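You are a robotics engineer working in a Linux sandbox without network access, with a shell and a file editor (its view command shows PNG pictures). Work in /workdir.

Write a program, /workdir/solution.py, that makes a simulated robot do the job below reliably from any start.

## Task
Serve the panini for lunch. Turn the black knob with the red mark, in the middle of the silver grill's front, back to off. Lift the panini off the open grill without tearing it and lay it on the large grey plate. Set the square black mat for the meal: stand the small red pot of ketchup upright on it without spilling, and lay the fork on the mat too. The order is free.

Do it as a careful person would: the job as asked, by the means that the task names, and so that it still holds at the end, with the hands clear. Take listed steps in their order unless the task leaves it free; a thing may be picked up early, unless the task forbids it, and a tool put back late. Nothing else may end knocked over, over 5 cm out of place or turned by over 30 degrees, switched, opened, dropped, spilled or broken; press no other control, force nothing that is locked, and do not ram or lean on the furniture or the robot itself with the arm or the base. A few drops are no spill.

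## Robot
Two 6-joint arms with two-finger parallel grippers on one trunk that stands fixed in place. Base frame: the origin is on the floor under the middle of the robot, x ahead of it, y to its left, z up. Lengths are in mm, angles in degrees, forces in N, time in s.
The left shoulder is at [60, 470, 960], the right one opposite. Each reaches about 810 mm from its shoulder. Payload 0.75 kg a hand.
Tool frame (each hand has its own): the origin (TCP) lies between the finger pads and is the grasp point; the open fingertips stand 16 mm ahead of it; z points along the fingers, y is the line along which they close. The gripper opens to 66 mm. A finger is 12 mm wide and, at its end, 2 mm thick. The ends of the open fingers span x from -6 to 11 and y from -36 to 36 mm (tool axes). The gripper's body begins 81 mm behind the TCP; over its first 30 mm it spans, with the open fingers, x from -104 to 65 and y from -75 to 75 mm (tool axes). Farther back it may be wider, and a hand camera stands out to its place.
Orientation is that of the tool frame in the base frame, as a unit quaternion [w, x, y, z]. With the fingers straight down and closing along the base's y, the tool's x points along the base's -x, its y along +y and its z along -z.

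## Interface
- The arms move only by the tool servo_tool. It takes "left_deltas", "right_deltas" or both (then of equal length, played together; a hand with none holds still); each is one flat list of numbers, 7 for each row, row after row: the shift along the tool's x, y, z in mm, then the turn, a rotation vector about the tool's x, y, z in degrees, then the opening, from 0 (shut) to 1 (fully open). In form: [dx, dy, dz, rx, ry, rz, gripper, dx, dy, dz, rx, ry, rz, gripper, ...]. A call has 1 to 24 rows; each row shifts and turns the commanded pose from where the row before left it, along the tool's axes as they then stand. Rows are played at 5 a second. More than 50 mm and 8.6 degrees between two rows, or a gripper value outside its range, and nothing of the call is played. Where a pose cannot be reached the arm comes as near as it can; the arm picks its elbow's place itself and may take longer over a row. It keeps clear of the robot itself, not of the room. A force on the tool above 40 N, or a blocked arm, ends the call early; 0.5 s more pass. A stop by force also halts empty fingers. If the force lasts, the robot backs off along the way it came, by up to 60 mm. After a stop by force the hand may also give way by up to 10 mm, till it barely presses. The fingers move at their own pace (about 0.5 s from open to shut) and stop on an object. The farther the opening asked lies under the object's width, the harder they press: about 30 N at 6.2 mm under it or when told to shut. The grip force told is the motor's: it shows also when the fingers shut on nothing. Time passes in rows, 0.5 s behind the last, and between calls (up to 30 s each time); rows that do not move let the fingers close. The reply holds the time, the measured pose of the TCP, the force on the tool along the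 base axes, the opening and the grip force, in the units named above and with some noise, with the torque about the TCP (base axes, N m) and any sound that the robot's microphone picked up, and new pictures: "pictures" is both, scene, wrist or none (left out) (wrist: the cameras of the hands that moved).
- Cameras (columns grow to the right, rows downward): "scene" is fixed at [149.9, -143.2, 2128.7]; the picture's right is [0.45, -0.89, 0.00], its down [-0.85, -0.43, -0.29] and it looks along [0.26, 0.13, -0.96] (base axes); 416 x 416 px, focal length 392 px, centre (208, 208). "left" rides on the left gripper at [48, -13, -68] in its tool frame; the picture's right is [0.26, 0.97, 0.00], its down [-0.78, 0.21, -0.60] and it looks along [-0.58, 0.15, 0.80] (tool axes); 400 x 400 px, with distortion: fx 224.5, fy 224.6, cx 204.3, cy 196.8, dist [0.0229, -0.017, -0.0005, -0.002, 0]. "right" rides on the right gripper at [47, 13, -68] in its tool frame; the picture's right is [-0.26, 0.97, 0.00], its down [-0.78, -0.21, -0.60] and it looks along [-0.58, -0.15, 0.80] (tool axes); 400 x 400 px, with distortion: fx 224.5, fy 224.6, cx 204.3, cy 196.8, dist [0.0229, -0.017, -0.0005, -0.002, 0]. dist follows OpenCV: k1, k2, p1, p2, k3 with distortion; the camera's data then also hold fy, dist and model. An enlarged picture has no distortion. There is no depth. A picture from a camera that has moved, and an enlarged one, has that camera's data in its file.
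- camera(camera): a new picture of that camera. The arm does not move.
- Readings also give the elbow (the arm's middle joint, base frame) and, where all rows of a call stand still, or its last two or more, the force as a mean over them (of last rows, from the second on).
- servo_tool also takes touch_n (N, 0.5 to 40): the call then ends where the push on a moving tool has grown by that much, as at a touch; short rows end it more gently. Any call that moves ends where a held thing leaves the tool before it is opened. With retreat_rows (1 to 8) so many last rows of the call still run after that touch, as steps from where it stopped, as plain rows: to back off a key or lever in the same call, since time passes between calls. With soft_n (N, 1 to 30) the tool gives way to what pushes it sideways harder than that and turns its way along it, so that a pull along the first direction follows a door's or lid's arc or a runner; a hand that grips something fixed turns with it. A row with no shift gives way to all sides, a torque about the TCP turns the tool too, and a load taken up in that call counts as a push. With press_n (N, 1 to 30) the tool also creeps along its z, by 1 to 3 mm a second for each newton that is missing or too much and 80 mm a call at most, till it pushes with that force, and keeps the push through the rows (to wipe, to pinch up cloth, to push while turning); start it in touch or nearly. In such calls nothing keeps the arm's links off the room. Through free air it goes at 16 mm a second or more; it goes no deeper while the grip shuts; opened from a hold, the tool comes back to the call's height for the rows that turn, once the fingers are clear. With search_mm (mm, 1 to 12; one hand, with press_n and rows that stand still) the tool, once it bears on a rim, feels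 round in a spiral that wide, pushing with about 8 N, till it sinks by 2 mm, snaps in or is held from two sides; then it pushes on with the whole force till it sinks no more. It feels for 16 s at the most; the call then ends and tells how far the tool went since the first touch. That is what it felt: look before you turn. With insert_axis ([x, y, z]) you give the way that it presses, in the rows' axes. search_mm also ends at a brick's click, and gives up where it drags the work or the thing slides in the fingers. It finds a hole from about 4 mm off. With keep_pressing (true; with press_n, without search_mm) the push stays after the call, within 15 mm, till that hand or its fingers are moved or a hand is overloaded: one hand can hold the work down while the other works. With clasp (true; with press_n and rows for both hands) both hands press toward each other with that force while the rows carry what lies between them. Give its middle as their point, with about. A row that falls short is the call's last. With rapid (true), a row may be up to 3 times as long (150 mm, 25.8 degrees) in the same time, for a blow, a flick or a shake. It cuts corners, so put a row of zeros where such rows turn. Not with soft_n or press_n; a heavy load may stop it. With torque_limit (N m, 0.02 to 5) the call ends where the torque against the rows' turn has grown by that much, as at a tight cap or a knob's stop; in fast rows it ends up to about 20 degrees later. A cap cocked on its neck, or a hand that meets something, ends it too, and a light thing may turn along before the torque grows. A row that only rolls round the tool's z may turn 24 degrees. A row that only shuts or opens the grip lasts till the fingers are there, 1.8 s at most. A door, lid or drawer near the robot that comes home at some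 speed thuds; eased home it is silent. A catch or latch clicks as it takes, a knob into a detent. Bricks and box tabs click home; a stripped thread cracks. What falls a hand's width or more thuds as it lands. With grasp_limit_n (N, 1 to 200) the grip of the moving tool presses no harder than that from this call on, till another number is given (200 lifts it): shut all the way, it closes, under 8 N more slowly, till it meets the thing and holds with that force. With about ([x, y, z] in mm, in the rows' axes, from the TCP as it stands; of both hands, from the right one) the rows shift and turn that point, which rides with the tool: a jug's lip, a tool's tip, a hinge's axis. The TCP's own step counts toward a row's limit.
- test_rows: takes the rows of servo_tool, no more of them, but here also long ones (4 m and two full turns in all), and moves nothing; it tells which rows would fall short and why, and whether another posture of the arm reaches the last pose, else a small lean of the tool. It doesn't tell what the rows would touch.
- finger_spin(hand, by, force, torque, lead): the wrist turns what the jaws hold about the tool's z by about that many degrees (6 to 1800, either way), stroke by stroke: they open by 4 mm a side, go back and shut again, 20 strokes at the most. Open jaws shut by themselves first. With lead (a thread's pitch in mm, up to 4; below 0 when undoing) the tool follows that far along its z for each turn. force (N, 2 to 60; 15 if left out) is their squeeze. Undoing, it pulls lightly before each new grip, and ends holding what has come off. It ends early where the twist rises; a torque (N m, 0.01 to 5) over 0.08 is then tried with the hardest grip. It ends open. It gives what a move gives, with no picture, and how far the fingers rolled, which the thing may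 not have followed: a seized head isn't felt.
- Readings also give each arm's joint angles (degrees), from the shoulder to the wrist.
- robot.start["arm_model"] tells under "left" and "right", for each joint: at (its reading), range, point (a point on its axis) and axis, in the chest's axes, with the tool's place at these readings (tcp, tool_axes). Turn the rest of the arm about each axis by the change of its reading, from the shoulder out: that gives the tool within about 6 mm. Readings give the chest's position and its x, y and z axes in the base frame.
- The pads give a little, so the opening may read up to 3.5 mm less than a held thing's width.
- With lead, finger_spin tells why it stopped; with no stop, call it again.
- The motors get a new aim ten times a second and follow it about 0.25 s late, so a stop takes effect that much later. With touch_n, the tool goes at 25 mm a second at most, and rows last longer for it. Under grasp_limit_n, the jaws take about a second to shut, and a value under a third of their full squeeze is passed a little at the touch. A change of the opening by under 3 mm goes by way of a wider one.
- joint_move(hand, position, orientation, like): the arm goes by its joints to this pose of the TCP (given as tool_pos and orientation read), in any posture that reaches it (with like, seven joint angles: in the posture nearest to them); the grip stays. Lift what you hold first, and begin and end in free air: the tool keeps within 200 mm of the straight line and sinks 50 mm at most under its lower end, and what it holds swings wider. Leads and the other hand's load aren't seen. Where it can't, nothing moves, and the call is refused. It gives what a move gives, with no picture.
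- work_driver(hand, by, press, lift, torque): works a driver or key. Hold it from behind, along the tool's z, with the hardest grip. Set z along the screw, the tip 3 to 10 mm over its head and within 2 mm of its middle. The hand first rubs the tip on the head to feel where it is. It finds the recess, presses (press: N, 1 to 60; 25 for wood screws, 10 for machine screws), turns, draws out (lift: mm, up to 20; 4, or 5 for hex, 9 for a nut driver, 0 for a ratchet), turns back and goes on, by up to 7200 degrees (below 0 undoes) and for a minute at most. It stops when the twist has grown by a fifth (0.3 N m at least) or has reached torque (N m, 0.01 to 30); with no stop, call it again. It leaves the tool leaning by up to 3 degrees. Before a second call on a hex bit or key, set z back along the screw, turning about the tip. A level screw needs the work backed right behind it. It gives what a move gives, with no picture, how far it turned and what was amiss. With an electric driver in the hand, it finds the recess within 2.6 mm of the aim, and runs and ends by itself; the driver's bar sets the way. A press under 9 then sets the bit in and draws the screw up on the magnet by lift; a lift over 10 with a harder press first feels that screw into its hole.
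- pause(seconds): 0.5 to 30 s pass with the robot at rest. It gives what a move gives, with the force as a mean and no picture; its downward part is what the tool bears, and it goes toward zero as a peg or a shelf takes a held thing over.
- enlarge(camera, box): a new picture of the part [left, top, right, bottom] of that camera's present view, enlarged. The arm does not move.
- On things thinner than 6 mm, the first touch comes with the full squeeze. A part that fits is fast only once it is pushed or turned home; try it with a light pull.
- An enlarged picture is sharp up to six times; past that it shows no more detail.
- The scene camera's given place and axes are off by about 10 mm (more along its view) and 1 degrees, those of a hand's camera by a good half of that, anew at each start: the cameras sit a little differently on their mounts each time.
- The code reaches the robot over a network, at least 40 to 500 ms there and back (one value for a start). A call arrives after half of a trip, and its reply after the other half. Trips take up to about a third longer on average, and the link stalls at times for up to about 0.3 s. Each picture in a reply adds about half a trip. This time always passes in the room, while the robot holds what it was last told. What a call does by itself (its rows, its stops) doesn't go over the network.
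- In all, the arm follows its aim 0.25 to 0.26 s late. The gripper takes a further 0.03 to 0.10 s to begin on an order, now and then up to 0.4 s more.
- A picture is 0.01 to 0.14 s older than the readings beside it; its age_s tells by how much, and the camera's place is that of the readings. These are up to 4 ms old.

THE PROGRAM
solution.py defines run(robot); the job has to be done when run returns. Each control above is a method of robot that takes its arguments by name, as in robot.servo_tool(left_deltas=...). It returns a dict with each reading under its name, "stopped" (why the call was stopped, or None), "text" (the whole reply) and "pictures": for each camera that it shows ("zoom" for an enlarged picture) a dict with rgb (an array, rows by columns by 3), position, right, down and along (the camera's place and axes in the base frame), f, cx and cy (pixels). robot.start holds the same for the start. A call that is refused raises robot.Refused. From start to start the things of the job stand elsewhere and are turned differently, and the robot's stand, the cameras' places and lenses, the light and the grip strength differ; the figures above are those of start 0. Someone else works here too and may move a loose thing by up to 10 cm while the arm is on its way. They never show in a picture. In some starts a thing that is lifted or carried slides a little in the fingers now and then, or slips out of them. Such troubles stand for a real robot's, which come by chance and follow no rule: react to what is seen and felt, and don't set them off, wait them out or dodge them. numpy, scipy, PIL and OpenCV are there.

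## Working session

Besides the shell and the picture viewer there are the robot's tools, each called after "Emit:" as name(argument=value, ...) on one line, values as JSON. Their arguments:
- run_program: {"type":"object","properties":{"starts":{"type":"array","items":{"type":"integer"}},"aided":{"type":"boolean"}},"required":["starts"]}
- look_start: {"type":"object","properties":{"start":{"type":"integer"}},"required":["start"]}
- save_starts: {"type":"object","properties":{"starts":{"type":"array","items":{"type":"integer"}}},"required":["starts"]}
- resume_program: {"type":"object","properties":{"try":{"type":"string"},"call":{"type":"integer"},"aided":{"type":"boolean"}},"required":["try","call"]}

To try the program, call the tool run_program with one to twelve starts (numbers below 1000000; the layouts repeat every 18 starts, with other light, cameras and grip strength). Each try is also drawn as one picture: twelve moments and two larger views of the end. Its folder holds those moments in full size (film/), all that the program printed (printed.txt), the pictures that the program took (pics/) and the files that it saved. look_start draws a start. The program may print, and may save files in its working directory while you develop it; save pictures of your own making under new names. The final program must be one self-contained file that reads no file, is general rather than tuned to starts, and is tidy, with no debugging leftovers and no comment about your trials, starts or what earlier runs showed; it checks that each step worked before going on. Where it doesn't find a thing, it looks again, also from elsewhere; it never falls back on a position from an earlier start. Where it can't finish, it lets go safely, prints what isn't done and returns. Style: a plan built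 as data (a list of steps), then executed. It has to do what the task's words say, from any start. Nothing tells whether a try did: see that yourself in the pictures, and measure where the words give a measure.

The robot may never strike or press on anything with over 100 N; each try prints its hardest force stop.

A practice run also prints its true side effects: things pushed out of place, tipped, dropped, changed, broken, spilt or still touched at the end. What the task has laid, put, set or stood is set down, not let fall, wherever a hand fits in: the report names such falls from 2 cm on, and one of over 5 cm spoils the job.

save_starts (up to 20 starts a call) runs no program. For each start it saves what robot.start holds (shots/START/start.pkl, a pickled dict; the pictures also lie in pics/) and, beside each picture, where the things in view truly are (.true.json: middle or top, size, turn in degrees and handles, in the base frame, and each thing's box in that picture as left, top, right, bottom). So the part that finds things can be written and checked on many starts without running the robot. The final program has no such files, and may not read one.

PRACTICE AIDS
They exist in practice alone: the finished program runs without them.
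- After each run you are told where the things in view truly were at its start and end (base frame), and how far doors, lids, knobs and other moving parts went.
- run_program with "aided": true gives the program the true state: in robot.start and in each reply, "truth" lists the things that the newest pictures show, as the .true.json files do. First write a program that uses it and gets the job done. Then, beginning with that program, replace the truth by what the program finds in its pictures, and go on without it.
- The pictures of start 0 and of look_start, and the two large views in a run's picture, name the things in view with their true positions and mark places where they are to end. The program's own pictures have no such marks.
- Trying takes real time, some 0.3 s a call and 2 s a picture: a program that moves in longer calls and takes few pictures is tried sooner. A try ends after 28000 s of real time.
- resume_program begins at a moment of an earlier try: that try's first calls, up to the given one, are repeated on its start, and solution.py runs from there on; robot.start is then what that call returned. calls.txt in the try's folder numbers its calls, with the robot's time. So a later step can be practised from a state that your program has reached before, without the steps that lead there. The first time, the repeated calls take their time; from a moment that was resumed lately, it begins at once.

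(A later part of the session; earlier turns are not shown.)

View /workdir/runs/038_start125/film.png

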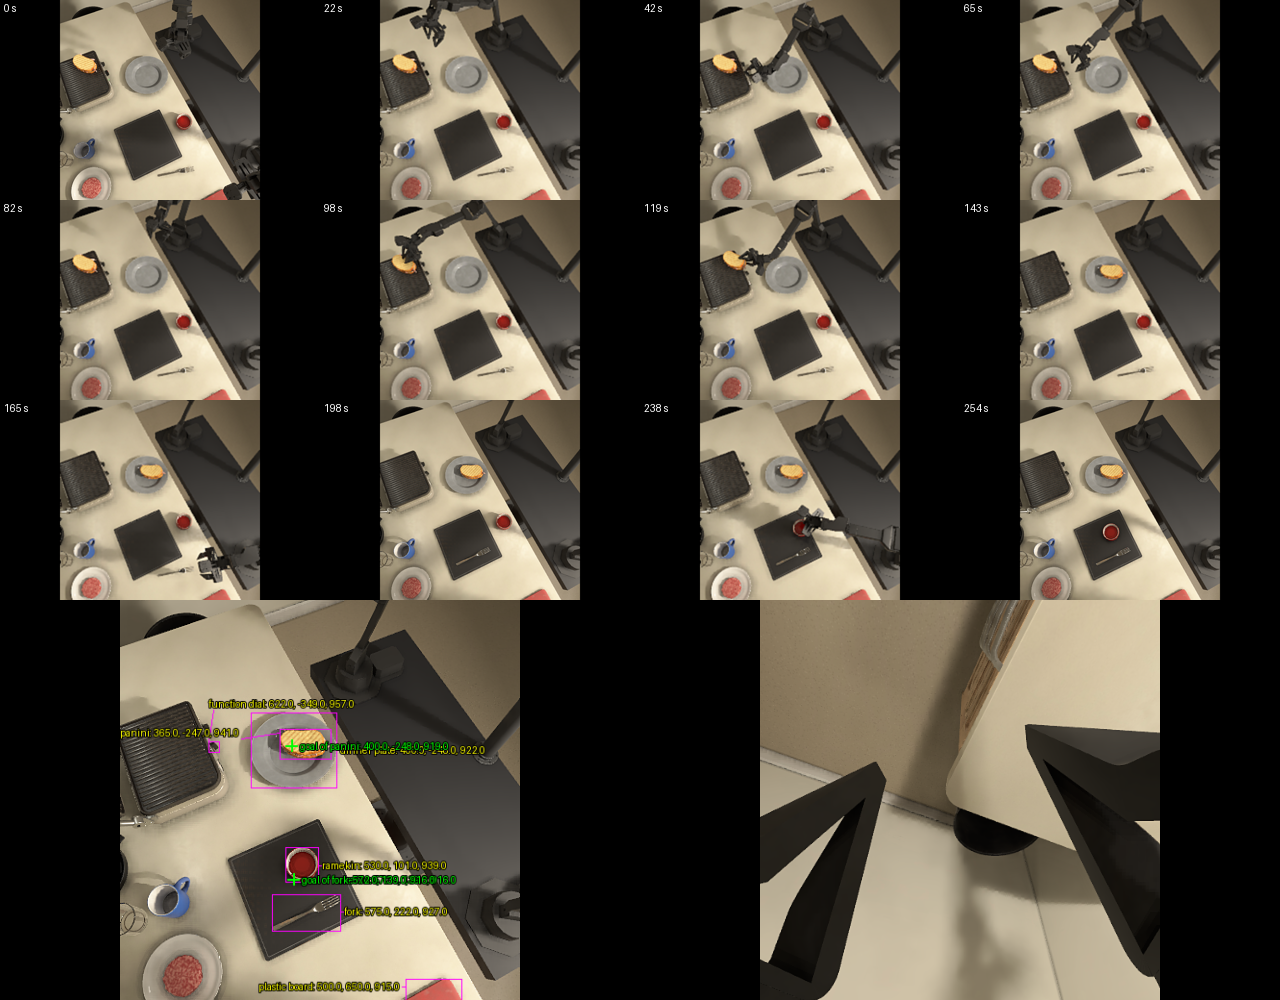

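View /workdir/runs/038_start123/film.png

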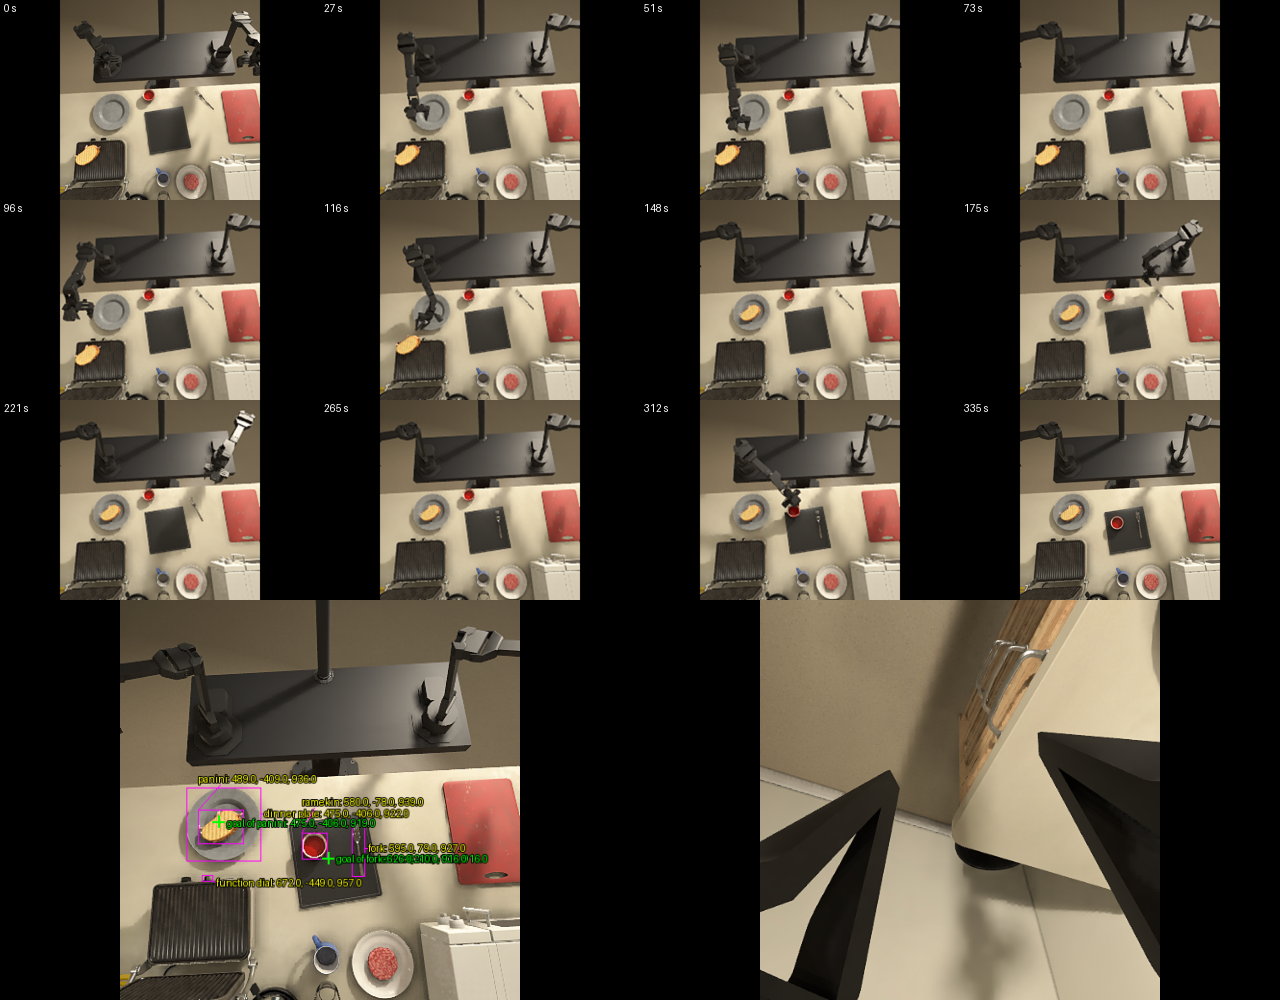

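Emit:
run_program(starts=[132,133,134,135,136,137,20481,137905,308217,472663,690034,918456])

```text
start 132: the program ran to its end; ended at 376 s after 275 calls; force stops 0; side effects: none; picture: runs/039_start132/film.png
truly, at the start (base frame, mm): function dial middle [622.0, -248.0, 957.0], turned to 80.5 degrees (shut 0.0, open 80.0); panini middle [718.0, -318.0, 1024.0]; dinner plate middle [420.0, -164.0, 922.0], turned -93.0 degrees; ramekin middle [301.0, 265.0, 933.0], turned 166.0 degrees; table mat top [571.0, 258.0, 916.0], turned -159.0 degrees; fork middle [494.0, 529.0, 921.0], turned 178.0 degrees; heat dial middle [622.0, -320.0, 956.0], turned to 216.0 degrees (shut 0.0, open 216.0); table mat middle [571.0, 258.0, 913.0], turned -159.0 degrees; plastic board middle [500.0, 750.0, 915.0], turned 0.0 degrees; top right drawer unit drawer middle [492.0, -490.0, 778.0], slid to 0.0 (shut 0.0, open 475.0)
truly, at the end (base frame, mm): function dial middle [622.0, -248.0, 957.0], turned to -0.9 degrees (shut 0.0, open 80.0); panini middle [434.0, -164.0, 936.0]; dinner plate middle [420.0, -164.0, 922.0], turned -93.0 degrees; ramekin middle [531.0, 206.0, 939.0], turned 180.0 degrees; table mat top [571.0, 258.0, 916.0], turned -159.0 degrees; fork middle [542.0, 338.0, 927.0], turned -160.0 degrees; plastic board middle [500.0, 750.0, 915.0], turned 0.0 degrees
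truly, parts that move: function dial turns from 0 (shut) to 80 (open) degrees: 80.5 at the start, -1 to 80.5 on the way, -0.9 at the end; heat dial turns from 0 (shut) to 216 (open) degrees: 216 at the start, 216 to 216 on the way, 216 at the end; top right drawer unit drawer slides from 0 (shut) to 475 (open) mm: 0 at the start, 0 to 0 on the way, 0 at the end; drip drawer slides from 0 (shut) to 95 (open) mm: 0 at the start, 0 to 0 on the way, 0 at the end; upper grill plate turns from 0 (shut) to 21 (open) degrees: 3.7 at the start, 2.8 to 3.7 on the way, 2.8 at the end; grill lid turns from 0 (shut) to 90 (open) degrees: 90 at the start, 90 to 90 on the way, 90 at the end; middle cabinet drawer slides from 0 (shut) to 475 (open) mm: 0 at the start, 0 to 0 on the way, 0 at the end; microwave power dial turns from 0 (shut) to 180 (open) degrees: 180 at the start, 180 to 180 on the way, 180 at the end
stand the pot of ketchup on the mat: the pot has sunk in the fingers
stand the pot of ketchup on the mat: the left hand has lost what it held
The panini is served.

start 133: the program ran to its end; ended at 245 s after 209 calls; force stops 0; side effects: none; picture: runs/039_start133/film.png
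truly, at the start (base frame, mm): function dial middle [622.0, -299.0, 957.0], turned to 80.5 degrees (shut 0.0, open 80.0); panini middle [718.0, -368.0, 1024.0]; dinner plate middle [375.0, -228.0, 922.0], turned -1.0 degrees; ramekin middle [300.0, 90.0, 933.0], turned -2.0 degrees; table mat top [560.0, 180.0, 916.0], turned -90.0 degrees; fork middle [512.0, 461.0, 921.0], turned 126.0 degrees; plastic board middle [500.0, 700.0, 915.0], turned 0.0 degrees
truly, at the end (base frame, mm): function dial middle [622.0, -299.0, 957.0], turned to -0.5 degrees (shut 0.0, open 80.0); panini middle [352.0, -232.0, 938.0]; dinner plate middle [375.0, -228.0, 922.0], turned -1.0 degrees; ramekin middle [538.0, 147.0, 939.0], turned 1.0 degrees; table mat top [560.0, 180.0, 916.0], turned -90.0 degrees; fork middle [552.0, 273.0, 927.0], turned -179.0 degrees; plastic board middle [500.0, 700.0, 915.0], turned 0.0 degrees
truly, parts that move: function dial turns from 0 (shut) to 80 (open) degrees: 80.5 at the start, -0.6 to 80.5 on the way, -0.5 at the end; heat dial turns from 0 (shut) to 216 (open) degrees: 216 at the start, 216 to 216 on the way, 216 at the end; upper grill plate turns from 0 (shut) to 21 (open) degrees: 3.7 at the start, 2.9 to 3.7 on the way, 2.9 at the end; grill lid turns from 0 (shut) to 90 (open) degrees: 90 at the start, 90 to 90 on the way, 90 at the end; top right drawer unit drawer slides from 0 (shut) to 475 (open) mm: 0 at the start, 0 to 0 on the way, 0 at the end; kettle switch turns from 0 (shut) to 14 (open) degrees: 0 at the start, 0 to 0 on the way, 0 at the end; drip drawer slides from 0 (shut) to 95 (open) mm: 0 at the start, 0 to 0 on the way, 0 at the end; microwave power dial turns from 0 (shut) to 180 (open) degrees: 180 at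 the start, 180 to 180 on the way, 180 at the end
The panini is served.

start 134: the program ran to its end; ended at 241 s after 212 calls; force stops 0; side effects: none; picture: runs/039_start134/film.png
truly, at the start (base frame, mm): function dial middle [622.0, -299.0, 957.0], turned to 80.5 degrees (shut 0.0, open 80.0); panini middle [718.0, -368.0, 1024.0]; dinner plate middle [400.0, -247.0, 922.0], turned 21.0 degrees; ramekin middle [301.0, 88.0, 933.0], turned 6.0 degrees; table mat top [584.0, 133.0, 916.0], turned -2.0 degrees; fork middle [420.0, 410.0, 921.0], turned 33.0 degrees; plastic board middle [500.0, 700.0, 915.0], turned 0.0 degrees
truly, at the end (base frame, mm): function dial middle [622.0, -299.0, 957.0], turned to -0.6 degrees (shut 0.0, open 80.0); panini middle [414.0, -247.0, 936.0]; dinner plate middle [400.0, -247.0, 922.0], turned 21.0 degrees; ramekin middle [533.0, 101.0, 939.0], turned 16.0 degrees; table mat top [584.0, 133.0, 916.0], turned -2.0 degrees; fork middle [581.0, 211.0, 927.0], turned -1.0 degrees; plastic board middle [500.0, 700.0, 915.0], turned 0.0 degrees
truly, parts that move: function dial turns from 0 (shut) to 80 (open) degrees: 80.5 at the start, -0.7 to 80.5 on the way, -0.6 at the end; heat dial turns from 0 (shut) to 216 (open) degrees: 216 at the start, 216 to 216 on the way, 216 at the end; drip drawer slides from 0 (shut) to 95 (open) mm: 0 at the start, 0 to 0 on the way, 0 at the end; upper grill plate turns from 0 (shut) to 21 (open) degrees: 3.7 at the start, 2.9 to 3.7 on the way, 2.9 at the end; grill lid turns from 0 (shut) to 90 (open) degrees: 90 at the start, 90 to 90 on the way, 90 at the end; kettle switch turns from 0 (shut) to 14 (open) degrees: 0 at the start, 0 to 0 on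 the way, 0 at the end; microwave power dial turns from 0 (shut) to 180 (open) degrees: 180 at the start, 180 to 180 on the way, 180 at the end; left cabinet drawer slides from 0 (shut) to 475 (open) mm: 0 at the start, 0 to 0 on the way, 0 at the end
The panini is served.

start 135: the program ran to its end; ended at 310 s after 208 calls; force stops 0; side effects: none; picture: runs/039_start135/film.png
truly, at the start (base frame, mm): function dial middle [622.0, -248.0, 957.0], turned to 80.5 degrees (shut 0.0, open 80.0); panini middle [718.0, -318.0, 1024.0]; dinner plate middle [421.0, -127.0, 922.0], turned -51.0 degrees; ramekin middle [306.0, 208.0, 933.0], turned -134.0 degrees; table mat top [560.0, 230.0, 916.0], turned -90.0 degrees; fork middle [520.0, 511.0, 921.0], turned -134.0 degrees; heat dial middle [622.0, -320.0, 956.0], turned to 216.0 degrees (shut 0.0, open 216.0); plastic board middle [500.0, 750.0, 915.0], turned 0.0 degrees; top right drawer unit drawer middle [492.0, -490.0, 778.0], slid to 0.0 (shut 0.0, open 475.0); table mat middle [560.0, 230.0, 913.0], turned -90.0 degrees
truly, at the end (base frame, mm): function dial middle [622.0, -248.0, 957.0], turned to -0.3 degrees (shut 0.0, open 80.0); panini middle [431.0, -117.0, 936.0]; dinner plate middle [421.0, -127.0, 922.0], turned -51.0 degrees; ramekin middle [521.0, 193.0, 939.0], turned -136.0 degrees; table mat top [560.0, 230.0, 916.0], turned -90.0 degrees; fork middle [567.0, 314.0, 927.0], turned 180.0 degrees; plastic board middle [500.0, 750.0, 915.0], turned 0.0 degrees
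truly, parts that move: function dial turns from 0 (shut) to 80 (open) degrees: 80.5 at the start, -2.8 to 80.5 on the way, -0.3 at the end; heat dial turns from 0 (shut) to 216 (open) degrees: 216 at the start, 216 to 216 on the way, 216 at the end; top right drawer unit drawer slides from 0 (shut) to 475 (open) mm: 0 at the start, 0 to 0 on the way, 0 at the end; drip drawer slides from 0 (shut) to 95 (open) mm: 0 at the start, 0 to 0 on the way, 0 at the end; upper grill plate turns from 0 (shut) to 21 (open) degrees: 3.7 at the start, 2.8 to 3.7 on the way, 2.8 at the end; grill lid turns from 0 (shut) to 90 (open) degrees: 90 at the start, 90 to 90 on the way, 90 at the end; middle cabinet drawer slides from 0 (shut) to 475 (open) mm: 0 at the start, 0 to 0 on the way, 0 at the end; second right drawer unit drawer slides from 0 (shut) to 475 (open) mm: 0 at the start, 0 to 0 on the way, 0 at the end
The panini is served.

start 136: the program ran to its end; ended at 363 s after 265 calls; force stops 0; side effects: none; picture: runs/039_start136/film.png
truly, at the start (base frame, mm): function dial middle [622.0, -298.0, 957.0], turned to 80.5 degrees (shut 0.0, open 80.0); panini middle [718.0, -368.0, 1024.0]; dinner plate middle [412.0, -220.0, 922.0], turned 77.0 degrees; ramekin middle [319.0, 94.0, 933.0], turned 25.0 degrees; table mat top [580.0, 132.0, 916.0], turned 3.0 degrees; fork middle [381.0, 466.0, 921.0], turned -147.0 degrees; plastic board middle [500.0, 700.0, 915.0], turned 0.0 degrees
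truly, at the end (base frame, mm): function dial middle [622.0, -298.0, 957.0], turned to -0.8 degrees (shut 0.0, open 80.0); panini middle [428.0, -206.0, 936.0]; dinner plate middle [412.0, -220.0, 922.0], turned 77.0 degrees; ramekin middle [529.0, 82.0, 939.0], turned 34.0 degrees; table mat top [580.0, 132.0, 916.0], turned 3.0 degrees; fork middle [582.0, 203.0, 927.0], turned -178.0 degrees; plastic board middle [500.0, 700.0, 915.0], turned 0.0 degrees
truly, parts that move: function dial turns from 0 (shut) to 80 (open) degrees: 80.5 at the start, -1.1 to 80.5 on the way, -0.8 at the end; heat dial turns from 0 (shut) to 216 (open) degrees: 216 at the start, 216 to 216 on the way, 216 at the end; drip drawer slides from 0 (shut) to 95 (open) mm: 0 at the start, 0 to 0 on the way, 0 at the end; upper grill plate turns from 0 (shut) to 21 (open) degrees: 3.7 at the start, 2.8 to 3.7 on the way, 2.8 at the end; grill lid turns from 0 (shut) to 90 (open) degrees: 90 at the start, 90 to 90 on the way, 90 at the end; kettle switch turns from 0 (shut) to 14 (open) degrees: 0 at the start, 0 to 0 on the way, 0 at the end; microwave power dial turns from 0 (shut) to 180 (open) degrees: 180 at the start, 180 to 180 on the way, 180 at the end; microwave timer dial turns from 0 (shut) to 300 (open) degrees: 0 at the start, 0 to 0 on the way, 0 at the end
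lay the fork on the mat: the left hand does not see the fork where it was
lay the fork on the mat: the left hand has lost what it held
The panini is served.

start 137: the program ran to its end; ended at 259 s after 207 calls; force stops 0; side effects: none; picture: runs/039_start137/film.png
truly, at the start (base frame, mm): function dial middle [672.0, -248.0, 957.0], turned to 80.5 degrees (shut 0.0, open 80.0); panini middle [768.0, -318.0, 1024.0]; dinner plate middle [470.0, -93.0, 922.0], turned -80.0 degrees; ramekin middle [364.0, 202.0, 933.0], turned -77.0 degrees; table mat top [610.0, 230.0, 916.0], turned -90.0 degrees; fork middle [574.0, 527.0, 921.0], turned -135.0 degrees; plastic board middle [550.0, 750.0, 915.0], turned 0.0 degrees; heat dial middle [672.0, -320.0, 956.0], turned to 216.0 degrees (shut 0.0, open 216.0); top right drawer unit drawer middle [542.0, -490.0, 778.0], slid to 0.0 (shut 0.0, open 475.0)
truly, at the end (base frame, mm): function dial middle [672.0, -248.0, 957.0], turned to -0.8 degrees (shut 0.0, open 80.0); panini middle [483.0, -93.0, 936.0]; dinner plate middle [470.0, -93.0, 922.0], turned -80.0 degrees; ramekin middle [563.0, 171.0, 939.0], turned -74.0 degrees; table mat top [610.0, 230.0, 916.0], turned -90.0 degrees; fork middle [625.0, 303.0, 927.0], turned 178.0 degrees; plastic board middle [550.0, 750.0, 915.0], turned 0.0 degrees
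truly, parts that move: function dial turns from 0 (shut) to 80 (open) degrees: 80.5 at the start, -0.9 to 80.5 on the way, -0.8 at the end; heat dial turns from 0 (shut) to 216 (open) degrees: 216 at the start, 216 to 216 on the way, 216 at the end; top right drawer unit drawer slides from 0 (shut) to 475 (open) mm: 0 at the start, 0 to 0 on the way, 0 at the end; drip drawer slides from 0 (shut) to 95 (open) mm: 0 at the start, 0 to 0 on the way, 0 at the end; upper grill plate turns from 0 (shut) to 21 (open) degrees: 3.7 at the start, 2.8 to 3.7 on the way, 2.8 at the end; grill lid turns from 0 (shut) to 90 (open) degrees: 90 at the start, 90 to 90 on the way, 90 at the end; middle cabinet drawer slides from 0 (shut) to 475 (open) mm: 0 at the start, 0 to 0 on the way, 0 at the end; kettle switch turns from 0 (shut) to 14 (open) degrees: 0 at the start, 0 to 0 on the way, 0 at the end
The panini is served.

start 20481: the program ran to its end; ended at 269 s after 227 calls; force stops 0; side effects: none; picture: runs/039_start20481/film.png
truly, at the start (base frame, mm): function dial middle [672.0, -449.0, 957.0], turned to 80.5 degrees (shut 0.0, open 80.0); panini middle [768.0, -518.0, 1024.0]; dinner plate middle [475.0, -406.0, 922.0], turned 32.0 degrees; ramekin middle [369.0, -130.0, 933.0], turned -144.0 degrees; table mat top [626.0, -10.0, 916.0], turned 6.0 degrees; fork middle [423.0, 286.0, 921.0], turned -143.0 degrees; plastic board middle [550.0, 550.0, 915.0], turned 0.0 degrees
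truly, at the end (base frame, mm): panini middle [486.0, -409.0, 936.0]; dinner plate middle [475.0, -406.0, 922.0], turned 32.0 degrees; ramekin middle [580.0, -75.0, 939.0], turned -139.0 degrees; table mat top [627.0, -9.0, 916.0], turned 6.0 degrees; fork middle [597.0, 69.0, 927.0], turned 170.0 degrees
truly, parts that move: function dial turns from 0 (shut) to 80 (open) degrees: 80.5 at the start, -0.8 to 80.5 on the way, -0.7 at the end; heat dial turns from 0 (shut) to 216 (open) degrees: 216 at the start, 216 to 216 on the way, 216 at the end; drip drawer slides from 0 (shut) to 95 (open) mm: 0 at the start, 0 to 0 on the way, 0 at the end; upper grill plate turns from 0 (shut) to 21 (open) degrees: 3.7 at the start, 2.4 to 3.7 on the way, 2.4 at the end; grill lid turns from 0 (shut) to 90 (open) degrees: 90 at the start, 90 to 90 on the way, 90 at the end; microwave power dial turns from 0 (shut) to 180 (open) degrees: 180 at the start, 180 to 180 on the way, 180 at the end; microwave timer dial turns from 0 (shut) to 300 (open) degrees: 0 at the start, 0 to 0 on the way, 0 at the end; left cabinet drawer slides from 0 (shut) to 475 (open) mm: 0 at the start, 0 to 0 on the way, 0 at the end
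The panini is served.

start 137905: the program ran to its end; ended at 242 s after 211 calls; force stops 0; side effects: none; picture: runs/039_start137905/film.png
truly, at the start (base frame, mm): function dial middle [622.0, -299.0, 957.0], turned to 80.5 degrees (shut 0.0, open 80.0); panini middle [718.0, -368.0, 1024.0]; dinner plate middle [375.0, -228.0, 922.0], turned -1.0 degrees; ramekin middle [300.0, 90.0, 933.0], turned -2.0 degrees; table mat top [560.0, 180.0, 916.0], turned -90.0 degrees; fork middle [512.0, 461.0, 921.0], turned 126.0 degrees; plastic board middle [500.0, 700.0, 915.0], turned 0.0 degrees; heat dial middle [622.0, -370.0, 956.0], turned to 216.0 degrees (shut 0.0, open 216.0)
truly, at the end (base frame, mm): function dial middle [622.0, -299.0, 957.0], turned to -0.9 degrees (shut 0.0, open 80.0); panini middle [379.0, -230.0, 936.0]; dinner plate middle [375.0, -228.0, 922.0], turned -1.0 degrees; ramekin middle [539.0, 151.0, 939.0], turned 2.0 degrees; table mat top [560.0, 180.0, 916.0], turned -90.0 degrees; fork middle [558.0, 275.0, 927.0], turned 180.0 degrees; plastic board middle [500.0, 700.0, 915.0], turned 0.0 degrees
truly, parts that move: function dial turns from 0 (shut) to 80 (open) degrees: 80.5 at the start, -1.1 to 80.5 on the way, -0.9 at the end; heat dial turns from 0 (shut) to 216 (open) degrees: 216 at the start, 216 to 216 on the way, 216 at the end; upper grill plate turns from 0 (shut) to 21 (open) degrees: 3.7 at the start, 2.9 to 3.7 on the way, 2.9 at the end; grill lid turns from 0 (shut) to 90 (open) degrees: 90 at the start, 90 to 90 on the way, 90 at the end; top right drawer unit drawer slides from 0 (shut) to 475 (open) mm: 0 at the start, 0 to 0 on the way, 0 at the end; middle cabinet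 drawer slides from 0 (shut) to 475 (open) mm: 0 at the start, 0 to 0 on the way, 0 at the end; kettle switch turns from 0 (shut) to 14 (open) degrees: 0 at the start, 0 to 0 on the way, 0 at the end; drip drawer slides from 0 (shut) to 95 (open) mm: 0 at the start, 0 to 0 on the way, 0 at the end
The panini is served.

start 308217: the program ran to its end; ended at 293 s after 210 calls; force stops 0; side effects: none; picture: runs/039_start308217/film.png
truly, at the start (base frame, mm): function dial middle [622.0, -299.0, 957.0], turned to 80.5 degrees (shut 0.0, open 80.0); panini middle [718.0, -368.0, 1024.0]; dinner plate middle [394.0, -169.0, 922.0], turned 84.0 degrees; ramekin middle [320.0, 214.0, 933.0], turned -1.0 degrees; table mat top [586.0, 177.0, 916.0], turned 4.0 degrees; fork middle [500.0, 475.0, 921.0], turned 37.0 degrees; plastic board middle [500.0, 700.0, 915.0], turned 0.0 degrees; heat dial middle [622.0, -370.0, 956.0], turned to 216.0 degrees (shut 0.0, open 216.0)
truly, at the end (base frame, mm): function dial middle [622.0, -299.0, 957.0], turned to -0.9 degrees (shut 0.0, open 80.0); panini middle [371.0, -176.0, 937.0]; dinner plate middle [394.0, -169.0, 922.0], turned 84.0 degrees; ramekin middle [537.0, 136.0, 939.0], turned 7.0 degrees; table mat top [586.0, 177.0, 916.0], turned 4.0 degrees; fork middle [581.0, 250.0, 927.0], turned 3.0 degrees; plastic board middle [500.0, 700.0, 915.0], turned 0.0 degrees
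truly, parts that move: function dial turns from 0 (shut) to 80 (open) degrees: 80.5 at the start, -1.1 to 80.5 on the way, -0.9 at the end; heat dial turns from 0 (shut) to 216 (open) degrees: 216 at the start, 216 to 216 on the way, 216 at the end; upper grill plate turns from 0 (shut) to 21 (open) degrees: 3.7 at the start, 2.9 to 3.7 on the way, 2.9 at the end; grill lid turns from 0 (shut) to 90 (open) degrees: 90 at the start, 90 to 90 on the way, 90 at the end; kettle switch turns from 0 (shut) to 14 (open) degrees: 0 at the start, 0 to 0 on the way, 0 at the end; drip drawer slides from 0 (shut) to 95 (open) mm: 0 at the start, 0 to 0 on the way, 0 at the end; microwave power dial turns from 0 (shut) to 180 (open) degrees: 180 at the start, 180 to 180 on the way, 180 at the end; microwave timer dial turns from 0 (shut) to 300 (open) degrees: 0 at the start, 0 to 0 on the way, 0 at the end
The panini is served.

start 472663: the program ran to its end; ended at 266 s after 211 calls; force stops 0; side effects: none; picture: runs/039_start472663/film.png
truly, at the start (base frame, mm): function dial middle [622.0, -349.0, 957.0], turned to 80.5 degrees (shut 0.0, open 80.0); panini middle [718.0, -418.0, 1024.0]; dinner plate middle [430.0, -187.0, 922.0], turned -175.0 degrees; ramekin middle [377.0, 177.0, 933.0], turned -178.0 degrees; table mat top [618.0, 229.0, 916.0], turned 179.0 degrees; fork middle [344.0, 428.0, 921.0], turned 154.0 degrees; plastic board middle [500.0, 650.0, 915.0], turned 0.0 degrees
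truly, at the end (base frame, mm): function dial middle [622.0, -349.0, 957.0], turned to -0.9 degrees (shut 0.0, open 80.0); panini middle [397.0, -190.0, 940.0]; dinner plate middle [430.0, -187.0, 922.0], turned -175.0 degrees; ramekin middle [566.0, 191.0, 939.0], turned 180.0 degrees; table mat top [618.0, 229.0, 916.0], turned 179.0 degrees; fork middle [617.0, 303.0, 927.0], turned 178.0 degrees; plastic board middle [500.0, 650.0, 915.0], turned 0.0 degrees
truly, parts that move: function dial turns from 0 (shut) to 80 (open) degrees: 80.5 at the start, -1.1 to 80.5 on the way, -0.9 at the end; heat dial turns from 0 (shut) to 216 (open) degrees: 216 at the start, 216 to 216 on the way, 216 at the end; drip drawer slides from 0 (shut) to 95 (open) mm: 0 at the start, 0 to 0 on the way, 0 at the end; upper grill plate turns from 0 (shut) to 21 (open) degrees: 3.7 at the start, 2.8 to 3.7 on the way, 2.8 at the end; grill lid turns from 0 (shut) to 90 (open) degrees: 90 at the start, 90 to 90 on the way, 90 at the end; middle cabinet drawer slides from 0 (shut) to 475 (open) mm: 0 at the start, 0 to 0 on the way, 0 at the end; microwave power dial turns from 0 (shut) to 180 (open) degrees: 180 at the start, 180 to 180 on the way, 180 at the end; microwave timer dial turns from 0 (shut) to 300 (open) degrees: 0 at the start, 0 to 0 on the way, 0 at the end
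The panini is served.

start 690034: the program ran to its end; ended at 268 s after 204 calls; force stops 0; side effects: none; picture: runs/039_start690034/film.png
truly, at the start (base frame, mm): function dial middle [622.0, -248.0, 957.0], turned to 80.5 degrees (shut 0.0, open 80.0); panini middle [718.0, -318.0, 1024.0]; dinner plate middle [398.0, -157.0, 922.0], turned 81.0 degrees; ramekin middle [348.0, 227.0, 933.0], turned -179.0 degrees; table mat top [560.0, 230.0, 916.0], turned -90.0 degrees; fork middle [418.0, 490.0, 921.0], turned -77.0 degrees; heat dial middle [622.0, -320.0, 956.0], turned to 216.0 degrees (shut 0.0, open 216.0); plastic board middle [500.0, 750.0, 915.0], turned 0.0 degrees; top right drawer unit drawer middle [492.0, -490.0, 778.0], slid to 0.0 (shut 0.0, open 475.0); table mat middle [560.0, 230.0, 913.0], turned -90.0 degrees
truly, at the end (base frame, mm): function dial middle [622.0, -248.0, 957.0], turned to -0.8 degrees (shut 0.0, open 80.0); panini middle [379.0, -159.0, 937.0]; dinner plate middle [398.0, -157.0, 922.0], turned 81.0 degrees; ramekin middle [520.0, 194.0, 939.0], turned -174.0 degrees; table mat top [560.0, 230.0, 916.0], turned -90.0 degrees; fork middle [553.0, 318.0, 927.0], turned -1.0 degrees; plastic board middle [500.0, 750.0, 915.0], turned 0.0 degrees
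truly, parts that move: function dial turns from 0 (shut) to 80 (open) degrees: 80.5 at the start, -1.2 to 80.5 on the way, -0.8 at the end; heat dial turns from 0 (shut) to 216 (open) degrees: 216 at the start, 216 to 216 on the way, 216 at the end; top right drawer unit drawer slides from 0 (shut) to 475 (open) mm: 0 at the start, 0 to 0 on the way, 0 at the end; drip drawer slides from 0 (shut) to 95 (open) mm: 0 at the start, 0 to 0 on the way, 0 at the end; upper grill plate turns from 0 (shut) to 21 (open) degrees: 3.7 at the start, 2.9 to 3.7 on the way, 2.9 at the end; grill lid turns from 0 (shut) to 90 (open) degrees: 90 at the start, 90 to 90 on the way, 90 at the end; microwave power dial turns from 0 (shut) to 180 (open) degrees: 180 at the start, 180 to 180 on the way, 180 at the end; microwave timer dial turns from 0 (shut) to 300 (open) degrees: 0 at the start, 0 to 0 on the way, 0 at the end
The panini is served.

start 918456: the program ran to its end; ended at 316 s after 211 calls; force stops 0; side effects: none; picture: runs/039_start918456/film.png
truly, at the start (base frame, mm): function dial middle [622.0, -248.0, 957.0], turned to 80.5 degrees (shut 0.0, open 80.0); panini middle [718.0, -318.0, 1024.0]; dinner plate middle [420.0, -164.0, 922.0], turned -93.0 degrees; ramekin middle [301.0, 265.0, 933.0], turned 166.0 degrees; table mat top [571.0, 258.0, 916.0], turned -159.0 degrees; fork middle [494.0, 529.0, 921.0], turned 178.0 degrees; heat dial middle [622.0, -320.0, 956.0], turned to 216.0 degrees (shut 0.0, open 216.0); table mat middle [571.0, 258.0, 913.0], turned -159.0 degrees; plastic board middle [500.0, 750.0, 915.0], turned 0.0 degrees; top right drawer unit drawer middle [492.0, -490.0, 778.0], slid to 0.0 (shut 0.0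, open 475.0)
truly, at the end (base frame, mm): function dial middle [622.0, -248.0, 957.0], turned to -0.7 degrees (shut 0.0, open 80.0); panini middle [398.0, -167.0, 938.0]; dinner plate middle [420.0, -164.0, 922.0], turned -93.0 degrees; ramekin middle [522.0, 190.0, 939.0], turned 178.0 degrees; table mat top [571.0, 258.0, 916.0], turned -159.0 degrees; fork middle [534.0, 336.0, 927.0], turned -160.0 degrees; plastic board middle [500.0, 750.0, 915.0], turned 0.0 degrees
truly, parts that move: function dial turns from 0 (shut) to 80 (open) degrees: 80.5 at the start, -0.8 to 80.5 on the way, -0.7 at the end; heat dial turns from 0 (shut) to 216 (open) degrees: 216 at the start, 216 to 216 on the way, 216 at the end; top right drawer unit drawer slides from 0 (shut) to 475 (open) mm: 0 at the start, 0 to 0 on the way, 0 at the end; drip drawer slides from 0 (shut) to 95 (open) mm: 0 at the start, 0 to 0 on the way, 0 at the end; upper grill plate turns from 0 (shut) to 21 (open) degrees: 3.7 at the start, 2.7 to 3.7 on the way, 2.7 at the end; grill lid turns from 0 (shut) to 90 (open) degrees: 90 at the start, 90 to 90 on the way, 90 at the end; kettle switch turns from 0 (shut) to 14 (open) degrees: 0 at the start, 0 to 0 on the way, 0 at the end; microwave power dial turns from 0 (shut) to 180 (open) degrees: 180 at the start, 180 to 180 on the way, 180 at the end
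The panini is served.
```

```bash
cd /workdir; cmp solution.py runs/039_start132/solution.py && cmp solution.py runs/038_start120/solution.py && echo same; sed -n '1,3p;20,24p' runs/039_start20481/calls.txt | cut -c1-220; echo; grep -il "thud\|stopped\|sound" runs/03[89]_*/calls.txt runs/03[89]_*/printed.txt | head -30; echo; for d in runs/03[89]_*; do echo -n "${d##*start}: "; grep -v "is served" $d/printed.txt | tr '\n' ';'; echo; done | grep -v ': $'; echo; for s in 038_start123 039_start20481; do echo $s; awk '{print $0}' runs/$s/calls.txt | grep -n -i "grasp_limit" | cut -c1-120; done
```

```text
same
1 2.0 s servo_tool
2 4.0 s servo_tool
3 4.1 s camera
20 25.2 s servo_tool
21 26.3 s pause
22 26.4 s camera
23 29.2 s servo_tool
24 30.6 s servo_tool


122: lay the fork on the mat: the left hand does not see the fork where it was;
123: lay the fork on the mat: the left hand has lost what it held;
131: lay the fork on the mat: the left hand does not see the fork where it was;
132: stand the pot of ketchup on the mat: the pot has sunk in the fingers;stand the pot of ketchup on the mat: the left hand has lost what it held;
136: lay the fork on the mat: the left hand does not see the fork where it was;lay the fork on the mat: the left hand has lost what it held;

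038_start123
039_start20481
```

View /workdir/runs/039_start132/film.png

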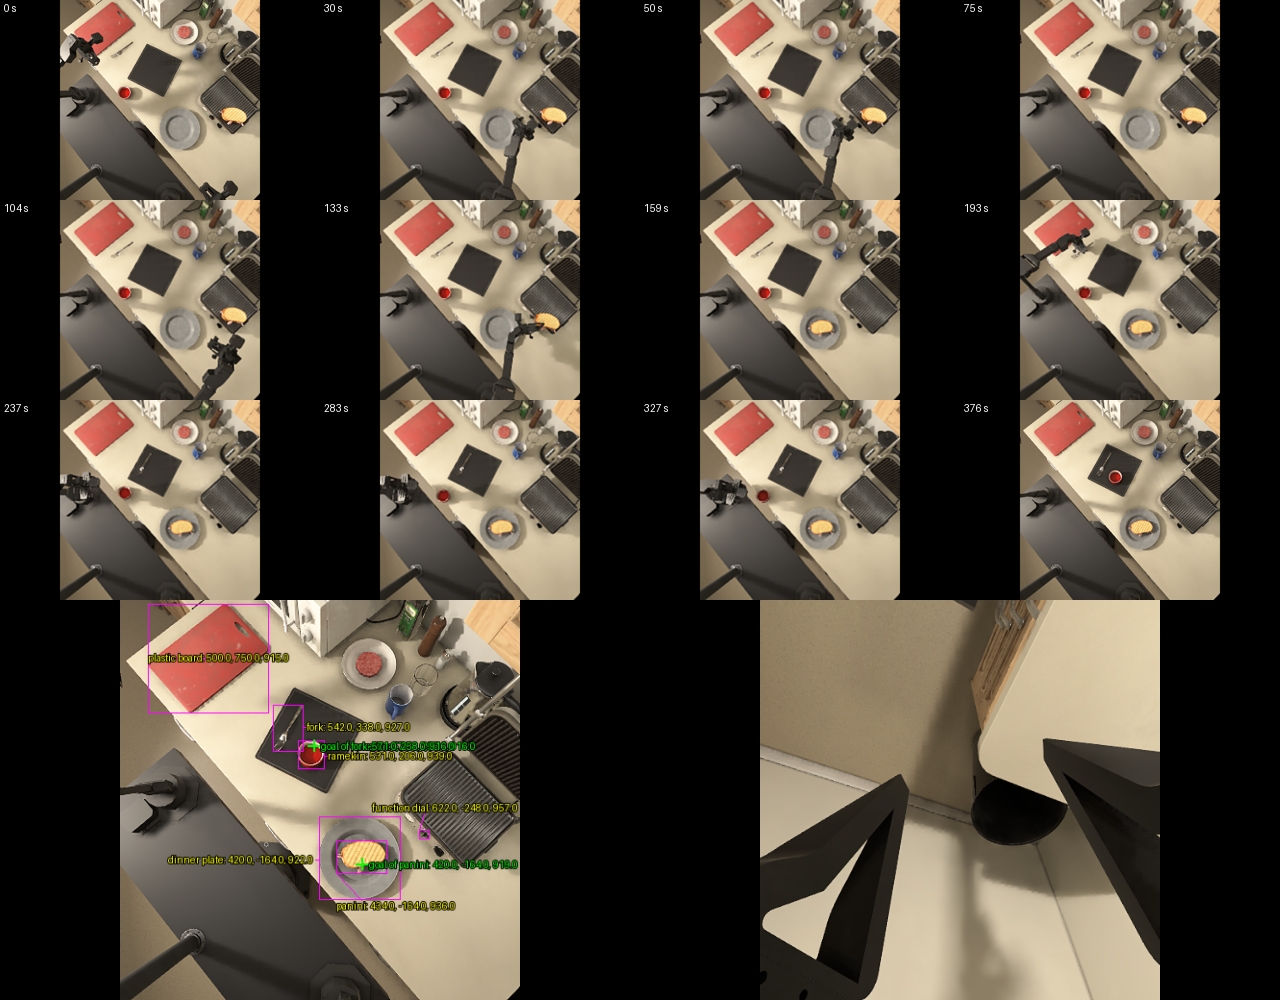

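View /workdir/runs/039_start20481/film.png

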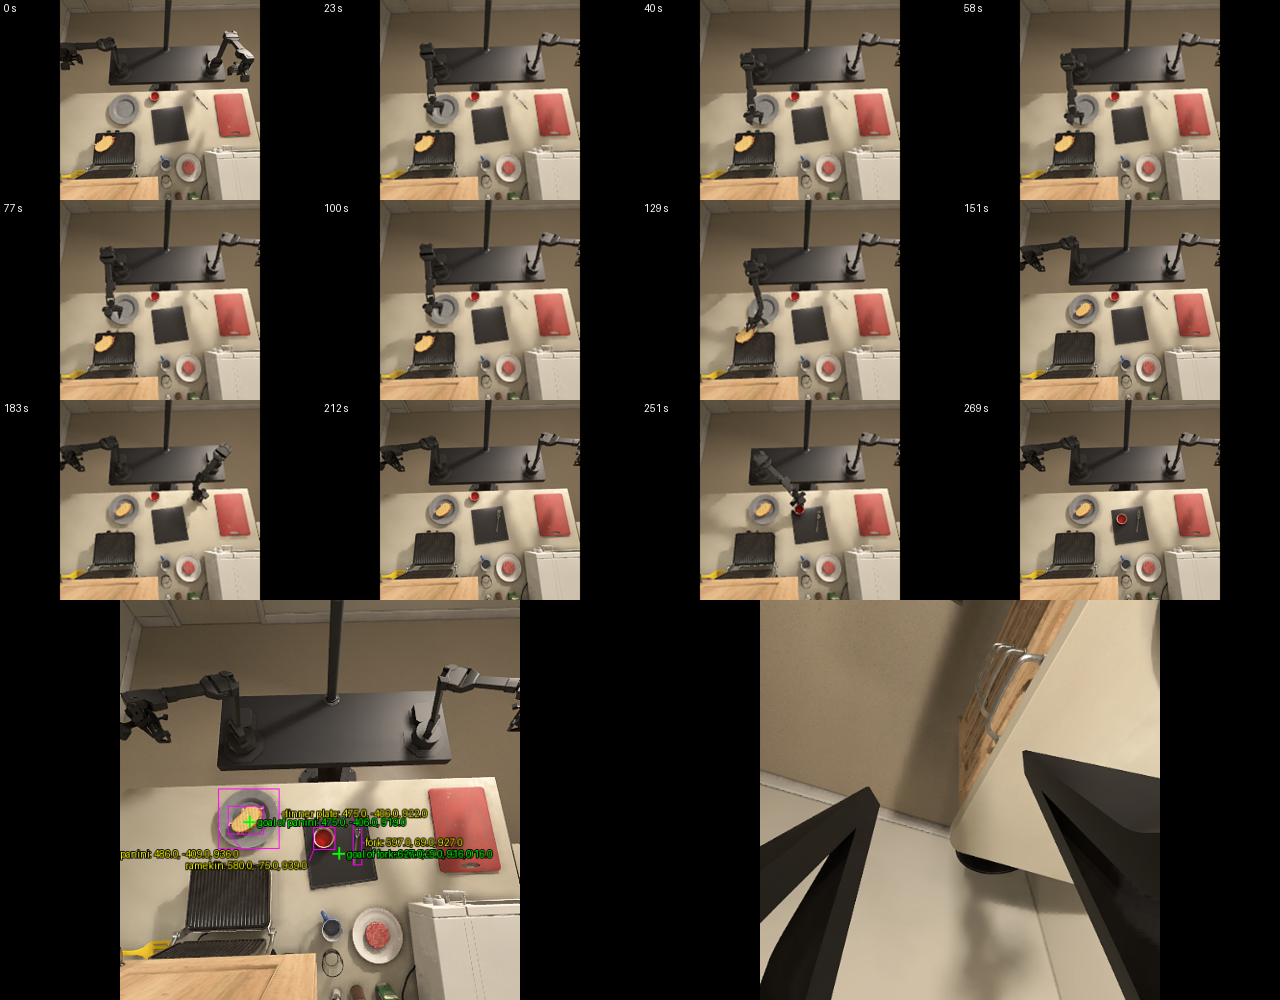

